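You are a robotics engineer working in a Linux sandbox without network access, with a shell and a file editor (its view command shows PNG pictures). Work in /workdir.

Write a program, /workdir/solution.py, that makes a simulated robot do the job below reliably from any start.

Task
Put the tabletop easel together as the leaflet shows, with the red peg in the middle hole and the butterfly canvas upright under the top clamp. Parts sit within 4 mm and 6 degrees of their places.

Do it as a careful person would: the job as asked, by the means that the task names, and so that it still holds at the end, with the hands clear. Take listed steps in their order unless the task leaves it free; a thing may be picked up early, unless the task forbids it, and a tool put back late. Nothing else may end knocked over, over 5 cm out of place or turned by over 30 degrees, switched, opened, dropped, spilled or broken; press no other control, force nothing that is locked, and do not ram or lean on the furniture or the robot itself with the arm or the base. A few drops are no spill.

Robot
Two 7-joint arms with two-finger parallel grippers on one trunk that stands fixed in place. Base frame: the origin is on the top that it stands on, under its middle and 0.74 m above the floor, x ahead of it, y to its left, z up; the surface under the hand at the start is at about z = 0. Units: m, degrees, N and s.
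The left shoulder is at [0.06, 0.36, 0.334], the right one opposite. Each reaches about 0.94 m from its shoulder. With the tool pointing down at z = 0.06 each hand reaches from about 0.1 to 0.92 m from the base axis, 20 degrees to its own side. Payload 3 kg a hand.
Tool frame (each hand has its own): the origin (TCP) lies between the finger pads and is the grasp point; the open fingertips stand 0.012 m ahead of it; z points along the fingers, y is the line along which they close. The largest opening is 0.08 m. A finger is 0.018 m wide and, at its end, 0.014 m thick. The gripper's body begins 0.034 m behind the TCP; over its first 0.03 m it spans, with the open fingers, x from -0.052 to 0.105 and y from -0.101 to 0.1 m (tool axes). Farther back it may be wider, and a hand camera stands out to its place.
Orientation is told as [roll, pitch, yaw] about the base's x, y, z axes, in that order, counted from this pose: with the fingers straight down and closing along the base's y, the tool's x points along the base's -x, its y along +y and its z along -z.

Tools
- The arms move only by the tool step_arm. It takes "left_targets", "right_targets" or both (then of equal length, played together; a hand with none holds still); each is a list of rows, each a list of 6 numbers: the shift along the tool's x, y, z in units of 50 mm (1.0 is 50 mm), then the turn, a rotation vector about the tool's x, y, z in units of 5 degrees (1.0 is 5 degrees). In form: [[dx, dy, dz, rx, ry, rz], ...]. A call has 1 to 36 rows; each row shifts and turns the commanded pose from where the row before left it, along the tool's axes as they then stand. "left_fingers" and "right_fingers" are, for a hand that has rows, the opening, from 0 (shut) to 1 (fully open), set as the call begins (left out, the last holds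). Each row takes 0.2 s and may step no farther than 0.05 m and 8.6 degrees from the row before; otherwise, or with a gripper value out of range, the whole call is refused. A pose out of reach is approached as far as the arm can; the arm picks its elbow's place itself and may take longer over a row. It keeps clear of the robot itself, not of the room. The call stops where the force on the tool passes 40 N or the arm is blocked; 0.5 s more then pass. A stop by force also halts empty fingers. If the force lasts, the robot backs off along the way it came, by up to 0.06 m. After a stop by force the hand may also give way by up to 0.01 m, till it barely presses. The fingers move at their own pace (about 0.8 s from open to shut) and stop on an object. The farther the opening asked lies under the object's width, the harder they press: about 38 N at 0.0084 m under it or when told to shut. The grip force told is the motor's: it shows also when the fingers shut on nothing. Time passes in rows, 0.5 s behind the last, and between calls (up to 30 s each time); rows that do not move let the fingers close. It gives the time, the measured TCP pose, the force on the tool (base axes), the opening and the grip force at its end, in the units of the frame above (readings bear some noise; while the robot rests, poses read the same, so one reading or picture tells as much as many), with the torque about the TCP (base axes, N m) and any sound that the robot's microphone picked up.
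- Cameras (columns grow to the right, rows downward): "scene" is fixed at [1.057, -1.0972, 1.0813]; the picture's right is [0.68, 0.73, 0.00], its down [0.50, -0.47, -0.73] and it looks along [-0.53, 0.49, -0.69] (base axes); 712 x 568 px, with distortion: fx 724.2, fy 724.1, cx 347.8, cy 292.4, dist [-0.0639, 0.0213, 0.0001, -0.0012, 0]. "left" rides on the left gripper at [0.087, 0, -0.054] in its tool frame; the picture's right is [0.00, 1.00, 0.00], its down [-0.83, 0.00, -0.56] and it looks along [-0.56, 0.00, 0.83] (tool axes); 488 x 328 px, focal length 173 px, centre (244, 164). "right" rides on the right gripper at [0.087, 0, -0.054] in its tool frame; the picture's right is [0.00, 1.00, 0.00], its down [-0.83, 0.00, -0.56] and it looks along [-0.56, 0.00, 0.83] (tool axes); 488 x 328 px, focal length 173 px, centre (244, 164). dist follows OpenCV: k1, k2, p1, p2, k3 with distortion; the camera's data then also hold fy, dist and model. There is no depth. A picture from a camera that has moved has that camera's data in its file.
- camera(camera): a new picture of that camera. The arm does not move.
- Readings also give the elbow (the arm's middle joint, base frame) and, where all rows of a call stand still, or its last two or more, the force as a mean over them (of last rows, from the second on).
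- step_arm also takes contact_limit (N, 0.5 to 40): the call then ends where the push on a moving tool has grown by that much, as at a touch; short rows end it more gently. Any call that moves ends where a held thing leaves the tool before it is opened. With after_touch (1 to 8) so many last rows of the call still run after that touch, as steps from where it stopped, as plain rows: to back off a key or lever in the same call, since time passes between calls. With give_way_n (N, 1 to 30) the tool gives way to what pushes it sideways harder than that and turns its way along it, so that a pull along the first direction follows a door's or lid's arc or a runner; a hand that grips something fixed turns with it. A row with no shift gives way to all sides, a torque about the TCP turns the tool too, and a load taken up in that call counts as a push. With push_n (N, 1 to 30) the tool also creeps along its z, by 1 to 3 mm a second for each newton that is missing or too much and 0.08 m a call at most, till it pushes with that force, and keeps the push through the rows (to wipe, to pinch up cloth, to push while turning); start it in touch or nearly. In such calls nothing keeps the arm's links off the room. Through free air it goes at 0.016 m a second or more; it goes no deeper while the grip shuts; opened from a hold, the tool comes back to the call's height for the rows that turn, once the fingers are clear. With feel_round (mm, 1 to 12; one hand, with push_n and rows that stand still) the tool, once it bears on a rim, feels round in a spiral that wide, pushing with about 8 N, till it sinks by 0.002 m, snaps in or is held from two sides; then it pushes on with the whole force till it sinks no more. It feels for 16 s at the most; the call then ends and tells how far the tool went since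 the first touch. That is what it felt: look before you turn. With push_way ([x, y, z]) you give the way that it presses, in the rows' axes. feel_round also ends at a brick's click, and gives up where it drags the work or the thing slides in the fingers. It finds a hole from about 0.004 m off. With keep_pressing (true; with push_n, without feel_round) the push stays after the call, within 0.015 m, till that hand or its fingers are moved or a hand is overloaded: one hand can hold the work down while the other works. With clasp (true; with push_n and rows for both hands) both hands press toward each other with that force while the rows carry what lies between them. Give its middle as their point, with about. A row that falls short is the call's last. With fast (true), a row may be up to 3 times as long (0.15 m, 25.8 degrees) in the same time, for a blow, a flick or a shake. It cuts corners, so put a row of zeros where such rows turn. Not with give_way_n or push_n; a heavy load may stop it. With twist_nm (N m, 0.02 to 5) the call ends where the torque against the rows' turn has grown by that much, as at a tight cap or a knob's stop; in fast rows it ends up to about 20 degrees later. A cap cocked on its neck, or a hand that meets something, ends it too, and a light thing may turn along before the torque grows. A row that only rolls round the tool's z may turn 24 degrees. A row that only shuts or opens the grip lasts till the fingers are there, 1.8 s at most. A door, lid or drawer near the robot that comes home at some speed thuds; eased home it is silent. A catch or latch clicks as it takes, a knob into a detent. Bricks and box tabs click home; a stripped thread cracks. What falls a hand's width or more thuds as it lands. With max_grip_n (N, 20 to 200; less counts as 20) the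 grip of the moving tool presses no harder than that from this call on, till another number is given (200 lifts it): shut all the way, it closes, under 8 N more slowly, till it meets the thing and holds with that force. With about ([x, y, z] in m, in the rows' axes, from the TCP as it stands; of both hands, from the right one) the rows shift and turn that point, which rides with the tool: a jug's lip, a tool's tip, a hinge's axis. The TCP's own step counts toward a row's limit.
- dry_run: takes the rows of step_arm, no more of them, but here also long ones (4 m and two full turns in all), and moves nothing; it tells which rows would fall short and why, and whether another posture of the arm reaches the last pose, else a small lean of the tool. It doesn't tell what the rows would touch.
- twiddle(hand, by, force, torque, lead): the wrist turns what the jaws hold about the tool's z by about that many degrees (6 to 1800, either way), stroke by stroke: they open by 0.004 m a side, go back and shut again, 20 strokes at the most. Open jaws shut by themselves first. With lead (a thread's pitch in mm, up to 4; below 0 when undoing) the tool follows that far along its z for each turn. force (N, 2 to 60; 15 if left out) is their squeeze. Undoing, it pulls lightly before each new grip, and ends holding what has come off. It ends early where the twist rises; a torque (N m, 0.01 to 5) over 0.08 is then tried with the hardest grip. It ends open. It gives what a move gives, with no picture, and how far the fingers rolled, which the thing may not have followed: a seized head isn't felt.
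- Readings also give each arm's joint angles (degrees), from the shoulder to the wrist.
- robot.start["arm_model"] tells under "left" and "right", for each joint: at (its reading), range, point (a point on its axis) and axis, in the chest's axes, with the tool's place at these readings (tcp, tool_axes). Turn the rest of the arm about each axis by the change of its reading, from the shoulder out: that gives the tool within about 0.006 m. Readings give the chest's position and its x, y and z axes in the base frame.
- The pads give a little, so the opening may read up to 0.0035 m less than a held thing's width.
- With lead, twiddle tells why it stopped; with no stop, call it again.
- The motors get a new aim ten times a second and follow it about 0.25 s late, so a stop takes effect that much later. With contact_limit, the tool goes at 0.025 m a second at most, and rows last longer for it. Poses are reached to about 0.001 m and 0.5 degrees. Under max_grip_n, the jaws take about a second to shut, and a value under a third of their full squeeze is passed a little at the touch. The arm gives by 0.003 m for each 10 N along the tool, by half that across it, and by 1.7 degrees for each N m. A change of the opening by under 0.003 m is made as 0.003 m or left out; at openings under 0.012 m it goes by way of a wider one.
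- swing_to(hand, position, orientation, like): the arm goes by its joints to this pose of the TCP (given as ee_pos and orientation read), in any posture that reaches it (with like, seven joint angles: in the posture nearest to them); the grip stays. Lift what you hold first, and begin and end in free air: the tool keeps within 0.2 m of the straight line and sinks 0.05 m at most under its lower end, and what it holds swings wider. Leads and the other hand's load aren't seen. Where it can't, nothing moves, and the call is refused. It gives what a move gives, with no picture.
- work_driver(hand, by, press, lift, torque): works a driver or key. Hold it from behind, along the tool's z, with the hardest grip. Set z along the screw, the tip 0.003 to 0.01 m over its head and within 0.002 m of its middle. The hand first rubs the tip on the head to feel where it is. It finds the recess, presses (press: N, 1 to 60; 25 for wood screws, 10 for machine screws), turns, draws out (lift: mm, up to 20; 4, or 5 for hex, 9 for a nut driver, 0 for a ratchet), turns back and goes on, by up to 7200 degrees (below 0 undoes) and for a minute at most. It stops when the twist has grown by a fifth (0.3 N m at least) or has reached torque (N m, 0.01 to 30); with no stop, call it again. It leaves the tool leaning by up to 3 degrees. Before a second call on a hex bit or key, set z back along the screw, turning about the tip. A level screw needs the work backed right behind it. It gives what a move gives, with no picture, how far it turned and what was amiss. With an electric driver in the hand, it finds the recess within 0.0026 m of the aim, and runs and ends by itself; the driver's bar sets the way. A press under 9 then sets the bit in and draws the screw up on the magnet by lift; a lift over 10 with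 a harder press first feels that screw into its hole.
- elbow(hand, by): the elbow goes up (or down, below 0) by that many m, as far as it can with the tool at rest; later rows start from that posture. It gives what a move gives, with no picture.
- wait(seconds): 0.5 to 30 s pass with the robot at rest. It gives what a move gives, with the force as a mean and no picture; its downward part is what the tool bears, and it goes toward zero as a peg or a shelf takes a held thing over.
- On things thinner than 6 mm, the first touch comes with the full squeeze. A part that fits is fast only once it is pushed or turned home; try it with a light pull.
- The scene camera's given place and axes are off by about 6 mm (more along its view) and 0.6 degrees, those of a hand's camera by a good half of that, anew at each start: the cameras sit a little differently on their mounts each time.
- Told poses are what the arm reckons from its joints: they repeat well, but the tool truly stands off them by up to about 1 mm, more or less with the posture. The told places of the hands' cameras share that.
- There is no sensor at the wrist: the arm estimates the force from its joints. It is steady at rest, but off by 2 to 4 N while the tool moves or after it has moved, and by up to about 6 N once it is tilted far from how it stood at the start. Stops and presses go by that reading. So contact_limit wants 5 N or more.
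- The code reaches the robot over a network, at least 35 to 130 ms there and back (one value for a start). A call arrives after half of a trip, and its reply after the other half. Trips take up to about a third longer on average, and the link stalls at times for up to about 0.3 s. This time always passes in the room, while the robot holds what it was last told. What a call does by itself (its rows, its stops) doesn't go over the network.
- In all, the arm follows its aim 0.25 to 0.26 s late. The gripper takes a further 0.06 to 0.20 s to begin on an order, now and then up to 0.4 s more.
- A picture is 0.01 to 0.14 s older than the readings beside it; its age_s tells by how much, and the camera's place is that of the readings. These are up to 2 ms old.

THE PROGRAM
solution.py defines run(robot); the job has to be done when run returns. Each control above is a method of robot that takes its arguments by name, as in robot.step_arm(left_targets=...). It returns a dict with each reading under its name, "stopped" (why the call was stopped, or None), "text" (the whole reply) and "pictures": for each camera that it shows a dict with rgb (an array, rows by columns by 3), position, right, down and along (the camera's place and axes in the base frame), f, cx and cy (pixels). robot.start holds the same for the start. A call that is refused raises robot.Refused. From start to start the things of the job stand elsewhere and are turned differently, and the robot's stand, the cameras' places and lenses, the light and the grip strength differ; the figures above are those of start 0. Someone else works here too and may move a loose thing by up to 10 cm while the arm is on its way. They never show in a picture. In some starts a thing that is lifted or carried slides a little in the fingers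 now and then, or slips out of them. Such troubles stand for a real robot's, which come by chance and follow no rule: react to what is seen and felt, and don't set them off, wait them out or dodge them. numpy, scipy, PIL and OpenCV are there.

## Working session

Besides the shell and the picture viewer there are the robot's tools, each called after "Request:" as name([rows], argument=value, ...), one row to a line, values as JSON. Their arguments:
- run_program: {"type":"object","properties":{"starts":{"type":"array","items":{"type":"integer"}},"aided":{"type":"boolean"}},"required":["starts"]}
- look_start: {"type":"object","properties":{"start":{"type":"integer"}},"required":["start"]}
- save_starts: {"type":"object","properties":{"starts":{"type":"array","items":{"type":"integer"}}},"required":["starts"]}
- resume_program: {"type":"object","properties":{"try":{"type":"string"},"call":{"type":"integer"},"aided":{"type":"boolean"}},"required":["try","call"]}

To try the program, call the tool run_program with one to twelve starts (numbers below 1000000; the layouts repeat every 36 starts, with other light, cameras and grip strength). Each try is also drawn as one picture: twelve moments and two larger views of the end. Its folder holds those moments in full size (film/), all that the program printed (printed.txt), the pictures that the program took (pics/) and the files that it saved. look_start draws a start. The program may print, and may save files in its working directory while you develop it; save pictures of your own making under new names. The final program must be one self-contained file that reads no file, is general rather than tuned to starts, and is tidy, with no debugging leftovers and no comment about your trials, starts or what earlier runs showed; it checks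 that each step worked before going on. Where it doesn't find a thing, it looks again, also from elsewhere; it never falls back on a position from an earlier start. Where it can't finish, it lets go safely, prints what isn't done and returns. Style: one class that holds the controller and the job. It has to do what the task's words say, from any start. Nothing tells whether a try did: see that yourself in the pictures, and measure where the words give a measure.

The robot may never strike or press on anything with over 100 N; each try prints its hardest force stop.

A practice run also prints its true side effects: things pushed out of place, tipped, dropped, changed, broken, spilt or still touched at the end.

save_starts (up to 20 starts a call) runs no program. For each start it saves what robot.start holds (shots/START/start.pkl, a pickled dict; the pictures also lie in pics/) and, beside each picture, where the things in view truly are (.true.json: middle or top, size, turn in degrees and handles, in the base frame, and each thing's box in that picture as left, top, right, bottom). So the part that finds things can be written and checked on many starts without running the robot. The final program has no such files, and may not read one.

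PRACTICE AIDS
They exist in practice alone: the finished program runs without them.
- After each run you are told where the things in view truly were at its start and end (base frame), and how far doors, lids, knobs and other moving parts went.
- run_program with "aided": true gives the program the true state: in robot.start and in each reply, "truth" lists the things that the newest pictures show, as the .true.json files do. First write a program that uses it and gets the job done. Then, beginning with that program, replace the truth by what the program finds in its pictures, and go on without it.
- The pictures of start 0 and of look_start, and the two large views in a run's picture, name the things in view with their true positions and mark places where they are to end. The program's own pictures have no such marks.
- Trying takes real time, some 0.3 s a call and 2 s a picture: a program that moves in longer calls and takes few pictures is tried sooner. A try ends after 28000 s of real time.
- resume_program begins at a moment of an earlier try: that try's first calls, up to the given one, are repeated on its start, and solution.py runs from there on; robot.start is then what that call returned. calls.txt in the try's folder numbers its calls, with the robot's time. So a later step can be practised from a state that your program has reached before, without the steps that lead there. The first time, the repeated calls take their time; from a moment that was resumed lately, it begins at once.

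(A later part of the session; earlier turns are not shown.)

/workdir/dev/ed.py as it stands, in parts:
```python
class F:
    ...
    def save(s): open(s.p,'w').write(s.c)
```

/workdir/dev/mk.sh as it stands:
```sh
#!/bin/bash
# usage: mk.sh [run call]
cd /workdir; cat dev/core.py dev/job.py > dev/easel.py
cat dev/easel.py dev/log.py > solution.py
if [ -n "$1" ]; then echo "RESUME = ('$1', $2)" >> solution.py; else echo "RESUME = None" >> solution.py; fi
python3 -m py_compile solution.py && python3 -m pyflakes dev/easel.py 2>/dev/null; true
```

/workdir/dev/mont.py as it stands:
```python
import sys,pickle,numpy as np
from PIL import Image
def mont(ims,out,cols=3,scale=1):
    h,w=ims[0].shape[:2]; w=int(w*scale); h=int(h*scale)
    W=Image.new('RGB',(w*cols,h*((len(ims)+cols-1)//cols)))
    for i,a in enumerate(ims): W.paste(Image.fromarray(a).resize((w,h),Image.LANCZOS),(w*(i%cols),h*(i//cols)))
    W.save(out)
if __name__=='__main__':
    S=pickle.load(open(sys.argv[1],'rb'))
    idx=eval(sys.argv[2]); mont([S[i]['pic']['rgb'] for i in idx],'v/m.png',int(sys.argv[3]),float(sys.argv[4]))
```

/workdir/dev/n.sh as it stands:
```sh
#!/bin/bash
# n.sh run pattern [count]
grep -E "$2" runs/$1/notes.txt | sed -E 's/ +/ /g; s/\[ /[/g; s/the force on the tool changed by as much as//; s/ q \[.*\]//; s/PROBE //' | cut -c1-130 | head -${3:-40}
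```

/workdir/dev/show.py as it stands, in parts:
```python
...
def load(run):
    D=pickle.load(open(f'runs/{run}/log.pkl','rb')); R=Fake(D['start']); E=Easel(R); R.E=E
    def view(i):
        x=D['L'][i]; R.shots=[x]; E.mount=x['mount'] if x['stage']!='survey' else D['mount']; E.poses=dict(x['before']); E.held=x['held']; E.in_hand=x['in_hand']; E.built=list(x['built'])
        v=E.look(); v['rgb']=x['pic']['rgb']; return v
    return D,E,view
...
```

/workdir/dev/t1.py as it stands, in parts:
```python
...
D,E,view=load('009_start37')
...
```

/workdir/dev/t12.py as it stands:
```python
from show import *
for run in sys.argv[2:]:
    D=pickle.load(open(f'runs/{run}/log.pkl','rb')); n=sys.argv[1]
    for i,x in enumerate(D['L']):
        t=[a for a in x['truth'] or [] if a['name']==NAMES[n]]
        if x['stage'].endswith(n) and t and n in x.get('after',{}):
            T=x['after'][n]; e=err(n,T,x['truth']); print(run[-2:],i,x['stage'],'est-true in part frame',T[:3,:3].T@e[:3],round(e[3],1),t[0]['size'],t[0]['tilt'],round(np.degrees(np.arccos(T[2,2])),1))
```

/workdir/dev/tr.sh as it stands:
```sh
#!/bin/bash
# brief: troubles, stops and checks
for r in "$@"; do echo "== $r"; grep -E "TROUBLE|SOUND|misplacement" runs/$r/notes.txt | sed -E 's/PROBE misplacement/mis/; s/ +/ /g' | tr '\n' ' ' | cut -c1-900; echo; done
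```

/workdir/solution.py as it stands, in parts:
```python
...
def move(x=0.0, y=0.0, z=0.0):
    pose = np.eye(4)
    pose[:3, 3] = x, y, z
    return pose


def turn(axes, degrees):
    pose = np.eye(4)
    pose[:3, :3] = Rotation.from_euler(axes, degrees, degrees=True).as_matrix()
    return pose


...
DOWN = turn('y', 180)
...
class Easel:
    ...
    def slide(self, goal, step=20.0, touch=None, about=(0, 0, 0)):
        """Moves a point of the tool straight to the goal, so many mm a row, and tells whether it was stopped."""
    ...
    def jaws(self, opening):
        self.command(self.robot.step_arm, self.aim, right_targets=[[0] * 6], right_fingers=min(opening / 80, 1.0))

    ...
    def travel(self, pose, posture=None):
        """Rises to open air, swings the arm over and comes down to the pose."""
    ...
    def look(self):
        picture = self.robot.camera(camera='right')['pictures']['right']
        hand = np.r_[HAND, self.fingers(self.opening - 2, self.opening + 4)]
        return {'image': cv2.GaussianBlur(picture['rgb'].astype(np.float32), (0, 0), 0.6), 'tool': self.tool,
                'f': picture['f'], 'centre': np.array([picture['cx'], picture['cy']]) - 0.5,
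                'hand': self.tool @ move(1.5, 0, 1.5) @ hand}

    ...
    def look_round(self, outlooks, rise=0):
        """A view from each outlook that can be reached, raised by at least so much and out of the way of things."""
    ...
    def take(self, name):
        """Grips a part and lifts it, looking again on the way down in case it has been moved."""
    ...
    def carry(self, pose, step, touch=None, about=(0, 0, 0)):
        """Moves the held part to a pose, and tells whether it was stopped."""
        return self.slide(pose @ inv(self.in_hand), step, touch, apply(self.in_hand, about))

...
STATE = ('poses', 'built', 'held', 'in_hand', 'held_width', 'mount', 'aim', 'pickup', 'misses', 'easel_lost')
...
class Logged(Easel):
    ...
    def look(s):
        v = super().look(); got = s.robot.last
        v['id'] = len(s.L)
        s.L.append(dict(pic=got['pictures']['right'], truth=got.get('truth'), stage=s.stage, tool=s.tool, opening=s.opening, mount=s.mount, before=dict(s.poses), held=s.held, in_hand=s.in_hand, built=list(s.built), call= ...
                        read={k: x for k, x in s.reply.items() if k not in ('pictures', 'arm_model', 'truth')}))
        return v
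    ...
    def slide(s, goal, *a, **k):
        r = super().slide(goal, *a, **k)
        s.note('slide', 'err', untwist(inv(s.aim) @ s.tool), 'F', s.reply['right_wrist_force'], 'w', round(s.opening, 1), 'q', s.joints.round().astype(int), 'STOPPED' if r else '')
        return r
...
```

```bash
cd /workdir; dev/n.sh 023_start54 "clamp" 400 | grep -vE "search|slide err" | sed -n 1,34p; python3 dev/t12.py clamp 023_start54 | head -12;  python3 dev/show.py 023_start54 "[i for i,x in enumerate(D['L']) if x['stage'] in ('take clamp','find clamp')][2:8]" 3 2 "(130,360,40,260)"
```

```text
[203 take clamp] BEGIN
[203 take clamp] grip [0. -20. 17. -109. -109. -31.] 52 74 [32. 12. 3. 151. 77. 5. 90.]
[210 take clamp] fit v [49] 0.83 clamp [0.4 0.2 0.1 -0.3 -2.2 0.2]
[210 take clamp] fit v [49] 0.83 clamp [-0. -0. 0. 0. -0. 0.]
[212 take clamp] fit v [49, 50] 0.78 clamp [0.2 0.4 -0.2 -0.1 -0.9 -0.1]
[212 take clamp] fit v [50] 0.80 clamp [0. 0.1 -0. -0. 0. -0. ]
[214 take clamp] fit v [49, 50, 51] 0.78 clamp [0.1 0.4 -0.1 -0.3 -0.6 -0.2]
[214 take clamp] fit v [51] 0.77 clamp [-0.1 -0. 0. -0.1 0. -0.1]
[216 take clamp] STOP row 5 : the held thing left the tool; the commanded [0.0, 1.1, 0.2] w 0.0 18.0 at [441. -174. 76.] t 342.4
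[216 take clamp] TROUBLE the clamp slipped out of the fingers
[219 find clamp] BEGIN
[227 take clamp] BEGIN
[227 take clamp] grip [12. -8. 17. -0. -138. -0.] 55 77 [10. 21. 4. 132. 39. 59. 28.]
[230 take clamp] fit v [55] 0.59 clamp [-1.2 -0.4 -2.4 5.4 -1.8 1.2]
[230 take clamp] fit v [55] 0.59 clamp [-0. 0. -0. 0. 0. -0.]
[232 take clamp] fit v [55, 56] 0.49 clamp [-1. -0. -3.8 5.7 -2.5 1.1]
[232 take clamp] fit v [56] 0.43 clamp [0. 0. -0. 0. -0. 0.]
[233 take clamp] STOP row 7 :  [-1.5, -0.3, 2.0] w 77.0 0.1 at [458. -173. 26.] t 366.0
[233 take clamp] TROUBLE the fingers met something on their way to the clamp
[236 find clamp] BEGIN
[242 take clamp] BEGIN
[242 take clamp] grip [12. -8. 17. -0. -138. -0.] 55 77 [2. 23. 12. 129. 29. 60. 38.]
[245 take clamp] fit v [60] 0.61 clamp [-0.6 0.7 -1.2 7.1 -1.6 -0.5]
[245 take clamp] fit v [60] 0.60 clamp [0. 0. -0. 0. -0. 0.]
[247 take clamp] fit v [60, 61] 0.77 clamp [-1.1 -0.4 -1.2 -4.6 7. -0.2]
[247 take clamp] fit v [61] 0.79 clamp [-0.1 0. 0. 0. -0. 0. ]
[248 take clamp] STOP row 7 :  [-0.7, -0.9, 3.7] w 76.7 0.1 at [458. -173. 27.] t 385.1
[248 take clamp] TROUBLE the fingers met something on their way to the clamp
[251 find clamp] BEGIN
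[258 take clamp] BEGIN
[258 take clamp] grip [12. -8. 17. -0. -138. -0.] 55 77 [2. 25. 12. 127. 29. 63. 38.]
[261 take clamp] fit v [65] 0.67 clamp [-0.3 0.6 -1.3 2.7 -3.7 -0.4]
[261 take clamp] fit v [65] 0.67 clamp [-0. 0. -0. 0. -0. -0.]
[263 take clamp] fit v [65, 66] 0.79 clamp [-0.9 -0.4 -0.2 -5.9 4.2 -0. ]
54 49 take clamp est-true in part frame [ 0.   0.9 -0. ] 0.8 [0.052, 0.055, 0.025] 15 13.5
54 50 take clamp est-true in part frame [-0.5  1.1 -0.3] 0.5 [0.052, 0.055, 0.025] 15 14.2
54 51 take clamp est-true in part frame [-0.4  0.8 -0.2] 0.3 [0.052, 0.055, 0.025] 15 14.6
54 55 take clamp est-true in part frame [-0.1  2.3 -0.4] 0.4 [0.052, 0.055, 0.025] 15 5.3
54 56 take clamp est-true in part frame [-0.1  2.7 -1.8] 0.4 [0.052, 0.055, 0.025] 15 5.8
54 60 take clamp est-true in part frame [-0.9  2.4 -0.8] -0.7 [0.052, 0.055, 0.025] 15 2.0
54 61 take clamp est-true in part frame [-0.5  0.5 -0.6] -0.4 [0.052, 0.055, 0.025] 15 15.0
54 65 take clamp est-true in part frame [-0.7  2.1 -1.6] -0.7 [0.052, 0.055, 0.025] 15 3.5
54 66 take clamp est-true in part frame [-0.5  0.2 -0.5] -0.4 [0.052, 0.055, 0.025] 15 15.1
54 70 take clamp est-true in part frame [-1.1  2.1 -0.8] -1.1 [0.052, 0.055, 0.025] 15 2.6
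54 71 take clamp est-true in part frame [-0.5  0.4 -0.2] -0.4 [0.052, 0.055, 0.025] 15 15.8
54 75 take clamp est-true in part frame [-0.7  1.9 -2.3] -0.6 [0.052, 0.055, 0.025] 15 3.2
```

View /workdir/v/m.png

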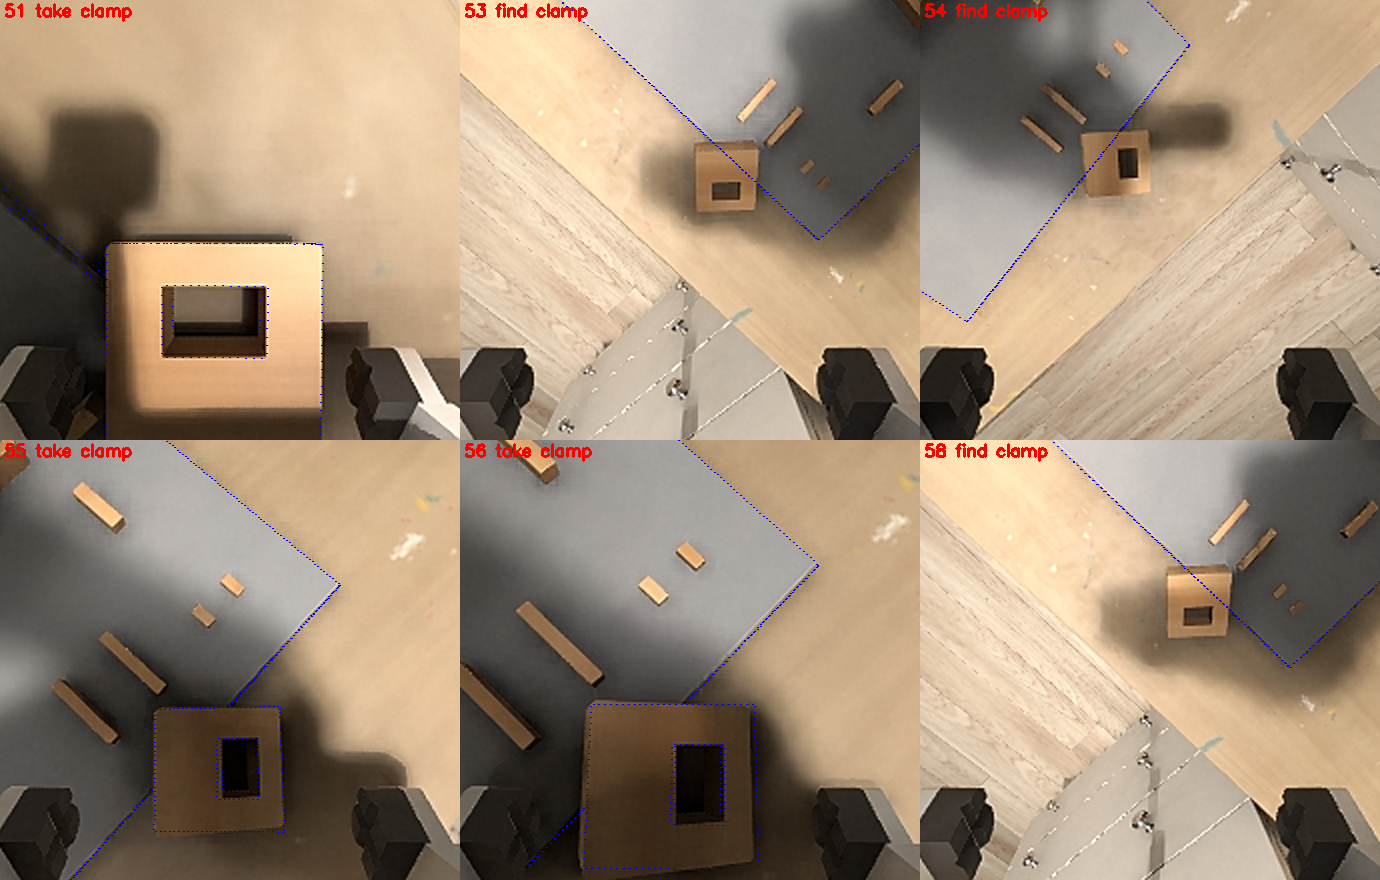

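```bash
cd /workdir; grep -h -B1 "slipped" runs/023*/notes.txt | grep -v "^--" | grep -v TROUBLE| sed -E 's/ +/ /g; s/the held thing left the tool; the commanded/left/' | cut -c1-120; dev/tr.sh 023_start{48,49,50,51,54,56} | sed -E 's/\[[0-9]+ inspect\] mis/I/g; s/\[[0-9]+ release [a-z]+\] mis//g; s/\[[0-9]+ [a-z_ ]+\] TROUBLE/!/g' | cut -c1-420; dev/n.sh 023_start51 "put mast.*(lower|depth|fit)" 14; dev/n.sh 023_start54 "put (mast|ledge).*(lower|depth|fit)" 30
```

```text
[132 put canvas] SOUND heard: thud
[47 put mast] STOP stopped : left pose is n [1.3, -2.7, -1.3] w 0.0 21.0 at [ 488. -269. 216.] t 71.0
[30 stand_foot] STOP stopped : left pose is n [0.5, -2.5, -0.5] w 0.0 16.8 at [ 346. -605. 88.] t 41.8
[174 take clamp] STOP row 5 : left [2.1, -3.8, -0.2] w 12.0 0.0 at [ 450. -208. 67.] t 252.8
[30 stand_foot] STOP stopped : left pose is n [-1.6, -0.9, 2.5] w 0.0 17.4 at [ 271. -569. 88.] t 45.0
[139 take ledge] STOP row 7 : left [-1.1, -1.0, 2.6] w 2.5 0.0 at [ 427. -399. 82.] t 205.7
[216 take clamp] STOP row 5 : left [0.0, 1.1, 0.2] w 0.0 18.0 at [ 441. -174. 76.] t 342.4
== 023_start48
 mast 0.18 0.83  peg 0.09 0.69  ledge 0.19 0.74 [132 put canvas] SOUND heard: thud ! the canvas slipped out of the fingers  canvas 0.38 0.84  clamp 0.24 0.68 I mast 0.09 0.69 I peg 0.04 0.58 I ledge 0.29 0.63 I canvas 0.24 0.68 I clamp 0.12 0.70 

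== 023_start49
! the mast slipped out of the fingers  mast 0.48 0.70  peg 0.11 0.59  ledge 0.21 0.76  canvas 0.16 0.85 ! the clamp is not where it was  clamp 0.18 0.53 I mast 0.07 0.70 I peg 0.18 0.58 I ledge 0.32 0.72 I canvas 0.21 0.74 I clamp 0.13 0.71 

== 023_start50
! the foot slipped out of the fingers  mast 0.31 0.81  peg 0.09 0.66  ledge 0.26 0.72  canvas 0.25 0.82 ! the clamp slipped out of the fingers  clamp 0.19 0.49 I mast 0.08 0.67 I peg 0.14 0.57 I ledge 0.30 0.64 I canvas 0.27 0.68 I clamp 0.09 0.70 

== 023_start51
! the mast did not go into its place  mast 0.36 0.76  peg 0.06 0.66  ledge 0.42 0.68  canvas 0.50 0.85  clamp 0.11 0.57 I mast 0.12 0.71 I peg 0.02 0.55 I ledge 0.22 0.57 I canvas 0.07 0.55 I clamp 0.10 0.70 

== 023_start54
! the foot slipped out of the fingers ! the mast did not go into its place  mast 0.20 0.80  peg 0.22 0.66 ! the ledge slipped out of the fingers ! the ledge did not go into its place  ledge 0.20 0.79  canvas 0.17 0.89 ! the clamp slipped out of the fingers ! the fingers met something on their way to the clamp ! the fingers met something on their way to the clamp ! the fingers met something on their way to the clamp !

== 023_start56
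 mast 0.60 0.83  peg 0.32 0.60  ledge 0.33 0.62  canvas 0.27 0.82  clamp 0.26 0.51 I mast 0.46 0.60 I peg 0.04 0.58 I ledge 0.14 0.49 I canvas 0.24 0.65 I clamp 0.23 0.68 

[53 put mast] fit v [13] 0.68 foot [-0. -0.7 -0.1 0. -0. 0.2]
[55 put mast] depth 3.1
[58 put mast] lower 26.916440481053442 [-1. -3.5 40.6] True
[59 put mast] lower 26.916440481053442 [-0.8 -3.4 40.5] True
[60 put mast] lower 26.916440481053442 [-0.8 -3.3 40.6] True
[65 put mast] fit v [15] 0.67 foot [-0.3 -0. -0.1 -0. 0. -0. ]
[65 put mast] refit v [15] 0.67 foot [-0.1 -0.3 -0.2 -0. -0. -0.1]
[67 put mast] depth 2.4
[70 put mast] lower 27.6302578008315 [-0.4 -1. 27.3] False
[71 put mast] lower 8 [-1.1 -1.1 7.5] False
[72 put mast] lower -9 [-0.9 0. 0.6] True
[76 put mast] fit v [19] 0.72 foot [-0.4 -1.1 -0. 0. -0. -0. ]
[78 put mast] depth 2.9
[81 put mast] lower 27.094623182716674 [-2.2 -1.7 40.8] True
[82 put mast] lower 27.094623182716674 [-2.3 -1.8 40.7] True
[83 put mast] lower 27.094623182716674 [-1.4 -1.5 40.7] True
[88 put mast] fit v [21] 0.68 foot [0.5 0.5 -0.1 0. 0. -0. ]
[88 put mast] refit v [21] 0.70 foot [0.8 0.3 -0.1 0. -0. -0.5]
[90 put mast] depth 2.7
[93 put mast] lower 27.327103552697153 [-2.2 -2.3 27.6] False
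[94 put mast] lower 8 [-1.6 0.4 7.8] False
[95 put mast] lower -9 [-1.2 0.9 0.4] True
[162 put ledge] fit v [40] 0.65 foot+mast+peg [-0.6 -1.6 0.2 -0. 0.1 -0.3]
[162 put ledge] fit v [40] 0.69 mast+peg [-0. 0. 0. -0. 0. 1.3]
[164 put ledge] lower 185.50000000000006 [-0.1 0.9 185.4] False
[166 put ledge] lower 5 [-2.2 1.5 4.6] False
[167 put ledge] lower -8 [-1.8 1. -5.7] True
[173 put ledge] fit v [42] 0.68 foot+mast+peg [0.2 0.1 0.1 -0. 0.1 1.3]
[173 put ledge] refit v [42] 0.68 foot+mast+peg [0.1 0. 0.1 -0. 0. 1.1]
[173 put ledge] fit v [42] 0.68 mast+peg [-0. 0. -0. 0. 0. 0.7]
[175 put ledge] lower 185.5 [-0.3 0.3 184.9] False
[177 put ledge] lower 5 [-0.6 0.7 4.7] False
[178 put ledge] lower -8 [-1. 0.4 -2.2] True
```

```bash
cd /workdir; dev/n.sh 023_start48 "canvas" 60 | grep -v search | sed -n 8,20p; sed -n 128,134p runs/023_start48/calls.txt | cut -c1-200; python3 dev/show.py 023_start48 "[i for i,x in enumerate(D['L']) if x['stage'] in ('take canvas','find canvas')][3:6]" 3 1; cp v/m.png v/a.png;  python3 dev/show.py 023_start49 "[i for i,x in enumerate(D['L']) if x['stage'] in ('take mast','find mast')][3:6]" 3 1; python3 -c "
from PIL import Image
a,b=Image.open('v/a.png'),Image.open('v/m.png'); W=Image.new('RGB',(a.width,a.height*2)); W.paste(a,(0,0)); W.paste(b,(0,a.height)); W.save('v/m.png')"
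```

```text
[126 take canvas] slide err [-0.1 -0. -0.4 -0. -0. 0.1] F [-2.3, -1.4, -0.6] w 38.5 
[127 take canvas] fit v [28, 29, 30] 0.76 canvas [0.1 0.1 0.3 0.5 0.2 -0.1]
[127 take canvas] fit v [30] 0.72 canvas [-0. 0. -0. 0. -0. -0.]
[129 take canvas] slide err [-0.1 0.1 0.1 -0. -0.1 0. ] F [-1.2, 0.4, -3.0] w 16.6 
[129 put canvas] BEGIN
[132 put canvas] STOP stopped : the held thing left the tool; the commanded pose is n [-3.1, -0.1, 0.5] w 0.0 29.1 at [443. -448. 
[132 put canvas] SOUND heard: thud
[132 put canvas] TROUBLE the canvas slipped out of the fingers
[135 find canvas] BEGIN
[158 take canvas] BEGIN
[158 take canvas] grip [47. 0. 113. -0. -138. -0.] 17 39 [-30. 18. -4. 120. 27. 79. 25.]
[161 take canvas] fit v [40] 0.88 canvas [-0.3 0.1 -0.9 0.1 -0. -0.2]
[161 take canvas] fit v [40] 0.88 canvas [0. -0. -0. 0. 0. 0.]
128 194.9 s step_arm
129 196.9 s step_arm
130 198.1 s swing_to
131 199.8 s swing_to
132 201.6 s swing_to
133 201.7 s camera
134 202.7 s step_arm
```

View /workdir/v/m.png

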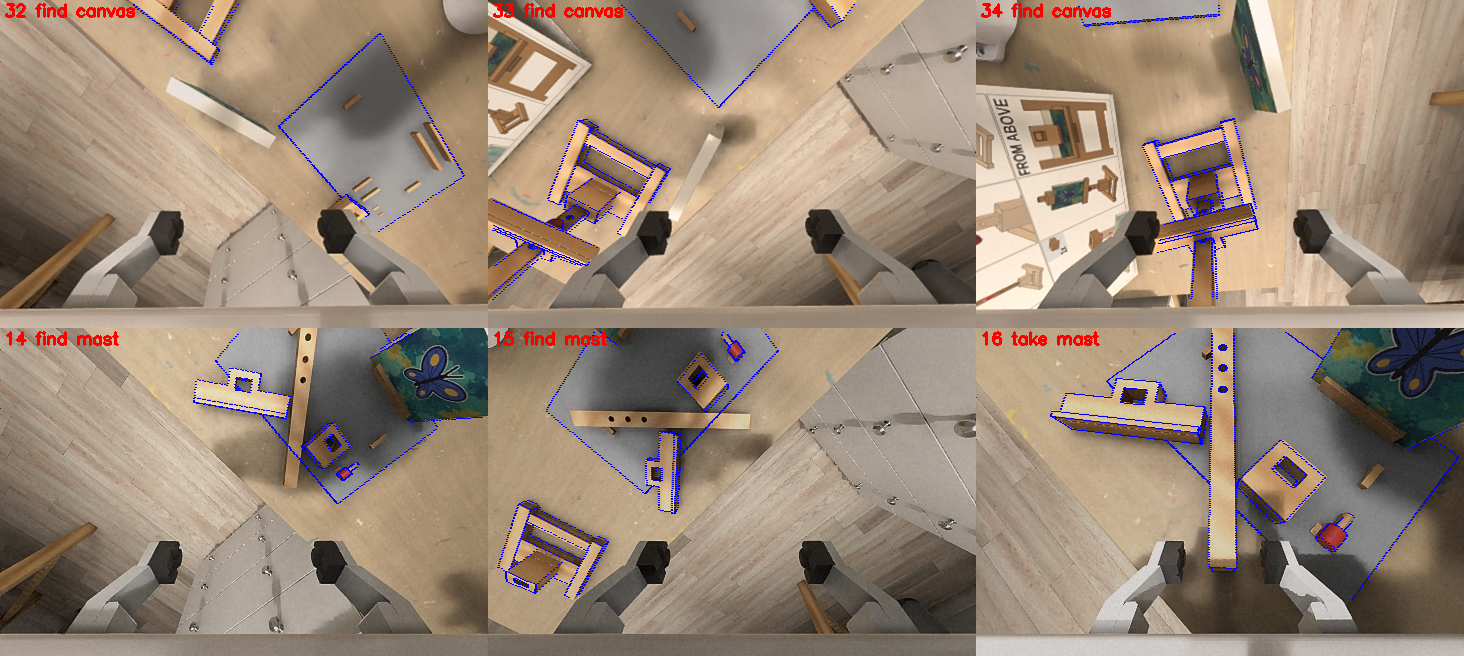

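```bash
cd /workdir; grep -E "BEGIN" runs/023_start56/notes.txt | tr '\n' ' '; cat > dev/x4.py <<'E'

def build(s, name):
    s.take('canvas')
    flat = move(400, -500, 3) @ turn('z', 60) @ turn('x', 0)
    s.travel(move(z=40) @ flat @ inv(s.in_hand))
    s.carry(flat @ turn('x', 22), 4)
    s.held = None; s.jaws(80); s.slide(s.aim @ move(z=-70)); s.poses.pop('canvas')
    s.look_round([((400, -400, 300), -45, 15)])
    print([t for t in s.robot.last['truth'] if 'butter' in t['name']], s.robot.n)
    s.snaps[s.robot.n] = copy.deepcopy({k: getattr(s, k) for k in STATE})
    raise LookupError('end')
Logged.build = build
E
n=$(grep "take canvas\] BEGIN" runs/023_start56/notes.txt | head -1 | sed -E 's/\[([0-9]+).*/\1/'); dev/mk.sh 023_start56 $n; cat dev/x4.py >> solution.py; echo $n
```

```text
[17 take foot] BEGIN [27 stand_foot] BEGIN [33 take mast] BEGIN [44 put mast] BEGIN [61 take peg] BEGIN [73 put peg] BEGIN [90 take ledge] BEGIN [102 put ledge] BEGIN [114 take canvas] BEGIN [124 put canvas] BEGIN [136 take clamp] BEGIN [148 put clamp] BEGIN [160 inspect] BEGIN 114
```

Request:
resume_program(try="023_start56", call=114, aided=true)

```text
start 56: the program ran to its end; ended at 213 s after 19 calls; force stops 0; side effects: none; picture: runs/024_start56/film.png
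truly, at the start (base frame, m): easel foot middle [0.369, -0.573, 0.035], turned 133.0 degrees; easel mast middle [0.318, -0.25, 0.021], turned -177.0 degrees; ledge peg middle [0.38, -0.126, 0.015], turned 93.0 degrees; canvas ledge middle [0.401, -0.326, 0.019], turned 93.0 degrees; butterfly canvas middle [0.25, -0.194, 0.071], turned 93.0 degrees; top clamp middle [0.391, -0.194, 0.02], turned 93.0 degrees; easel parts board middle [0.333, -0.249, 0.01], turned 93.0 degrees
truly, at the end (base frame, m): easel foot middle [0.373, -0.69, 0.035], turned -170.0 degrees; easel mast middle [0.382, -0.741, 0.169], turned -170.0 degrees; ledge peg middle [0.379, -0.721, 0.114], turned -154.0 degrees; canvas ledge middle [0.379, -0.725, 0.135], turned -170.0 degrees; butterfly canvas middle [0.454, -0.514, 0.009], turned 75.0 degrees; top clamp middle [0.391, -0.194, 0.02], turned 93.0 degrees; easel parts board middle [0.333, -0.249, 0.01], turned 93.0 degrees
[{'name': 'butterfly canvas', 'centre': [0.454, -0.514, 0.009], 'size': [0.13, 0.017, 0.13], 'yaw': 75.0, 'tilt': 90, 'foot_top_z': [0.0, 0.017]}] 133
Stopped: end. Not in place: canvas, clamp.
built 4 cpu 1
```

```bash
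cd /workdir; python3 dev/show.py 024_start56 "[-1]" 1 2; python3 -c "
import pickle; D=pickle.load(open('runs/024_start56/log.pkl','rb')); print(D['start']['arm_model']['right']['range'])"
```

```text
[[-164.0, 164.0], [-99.0, 99.0], [-164.0, 164.0], [6.0, 174.0], [-164.0, 164.0], [-33.0, 179.0], [-209.0, 119.0]]
```

View /workdir/v/m.png

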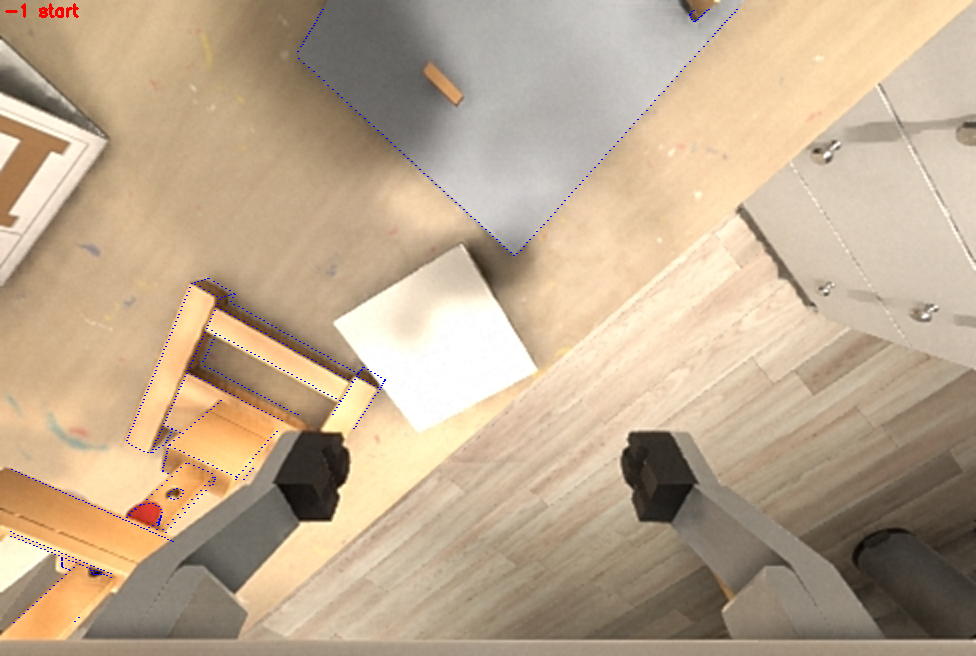

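```bash
cd /workdir; cat > dev/x5.py <<'E'

def tr(s):
    s.look(); t = [t for t in s.robot.last['truth'] if 'butter' in t['name']]
    if t: print(np.multiply(t[0]['centre'], 1000), t[0]['yaw'], t[0]['tilt'], 'w', round(s.opening, 1), s.reply['right_finger_force'], s.reply['right_wrist_force'])
    return t and t[0]
def build(s, name):
    t = tr(s); C = move(t['centre'][0] * 1000, t['centre'][1] * 1000) @ turn('z', t['yaw'] + 45)
    G = C @ move(92 - 6, 0, 14) @ turn('z', 180) @ DOWN
    s.jaws(50); s.travel(move(z=60) @ G); s.slide(G, 4, 7); tr(s)
    s.jaws(0); tr(s)
    s.slide(move(z=30) @ s.aim, 3); tr(s)
    raise LookupError('end')
Logged.build = build
E
dev/mk.sh 024_start56 133; cat dev/x5.py >> solution.py
```

```text
(no output)
```

Request:
resume_program(try="024_start56", call=133, aided=true)

```text
start 56: the program ran to its end; ended at 224 s after 9 calls; force stops 0; side effects: none; picture: runs/025_start56/film.png
truly, at the start (base frame, m): easel foot middle [0.369, -0.573, 0.035], turned 133.0 degrees; easel mast middle [0.318, -0.25, 0.021], turned -177.0 degrees; ledge peg middle [0.38, -0.126, 0.015], turned 93.0 degrees; canvas ledge middle [0.401, -0.326, 0.019], turned 93.0 degrees; butterfly canvas middle [0.25, -0.194, 0.071], turned 93.0 degrees; top clamp middle [0.391, -0.194, 0.02], turned 93.0 degrees; easel parts board middle [0.333, -0.249, 0.01], turned 93.0 degrees
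truly, at the end (base frame, m): easel foot middle [0.373, -0.692, 0.035], turned -170.0 degrees; easel mast middle [0.382, -0.743, 0.169], turned -170.0 degrees; canvas ledge middle [0.379, -0.727, 0.135], turned -171.0 degrees; butterfly canvas middle [0.471, -0.521, 0.009], turned 82.0 degrees; top clamp middle [0.391, -0.194, 0.02], turned 93.0 degrees; easel parts board middle [0.333, -0.249, 0.01], turned 93.0 degrees
[ 454. -514.    9.] 75.0 90 w 79.9 0.1 [0.8, 1.5, -2.0]
[ 454. -514.    9.] 75.0 90 w 49.7 0.1 [4.3, -2.4, -1.8]
[ 471. -521.    9.] 82.0 90 w 0.0 29.8 [1.4, -0.7, -0.4]
[ 471. -521.    9.] 82.0 90 w 0.0 29.6 [1.8, -1.3, -1.4]
Stopped: end. Not in place: canvas, clamp.
built 4 cpu 0
```

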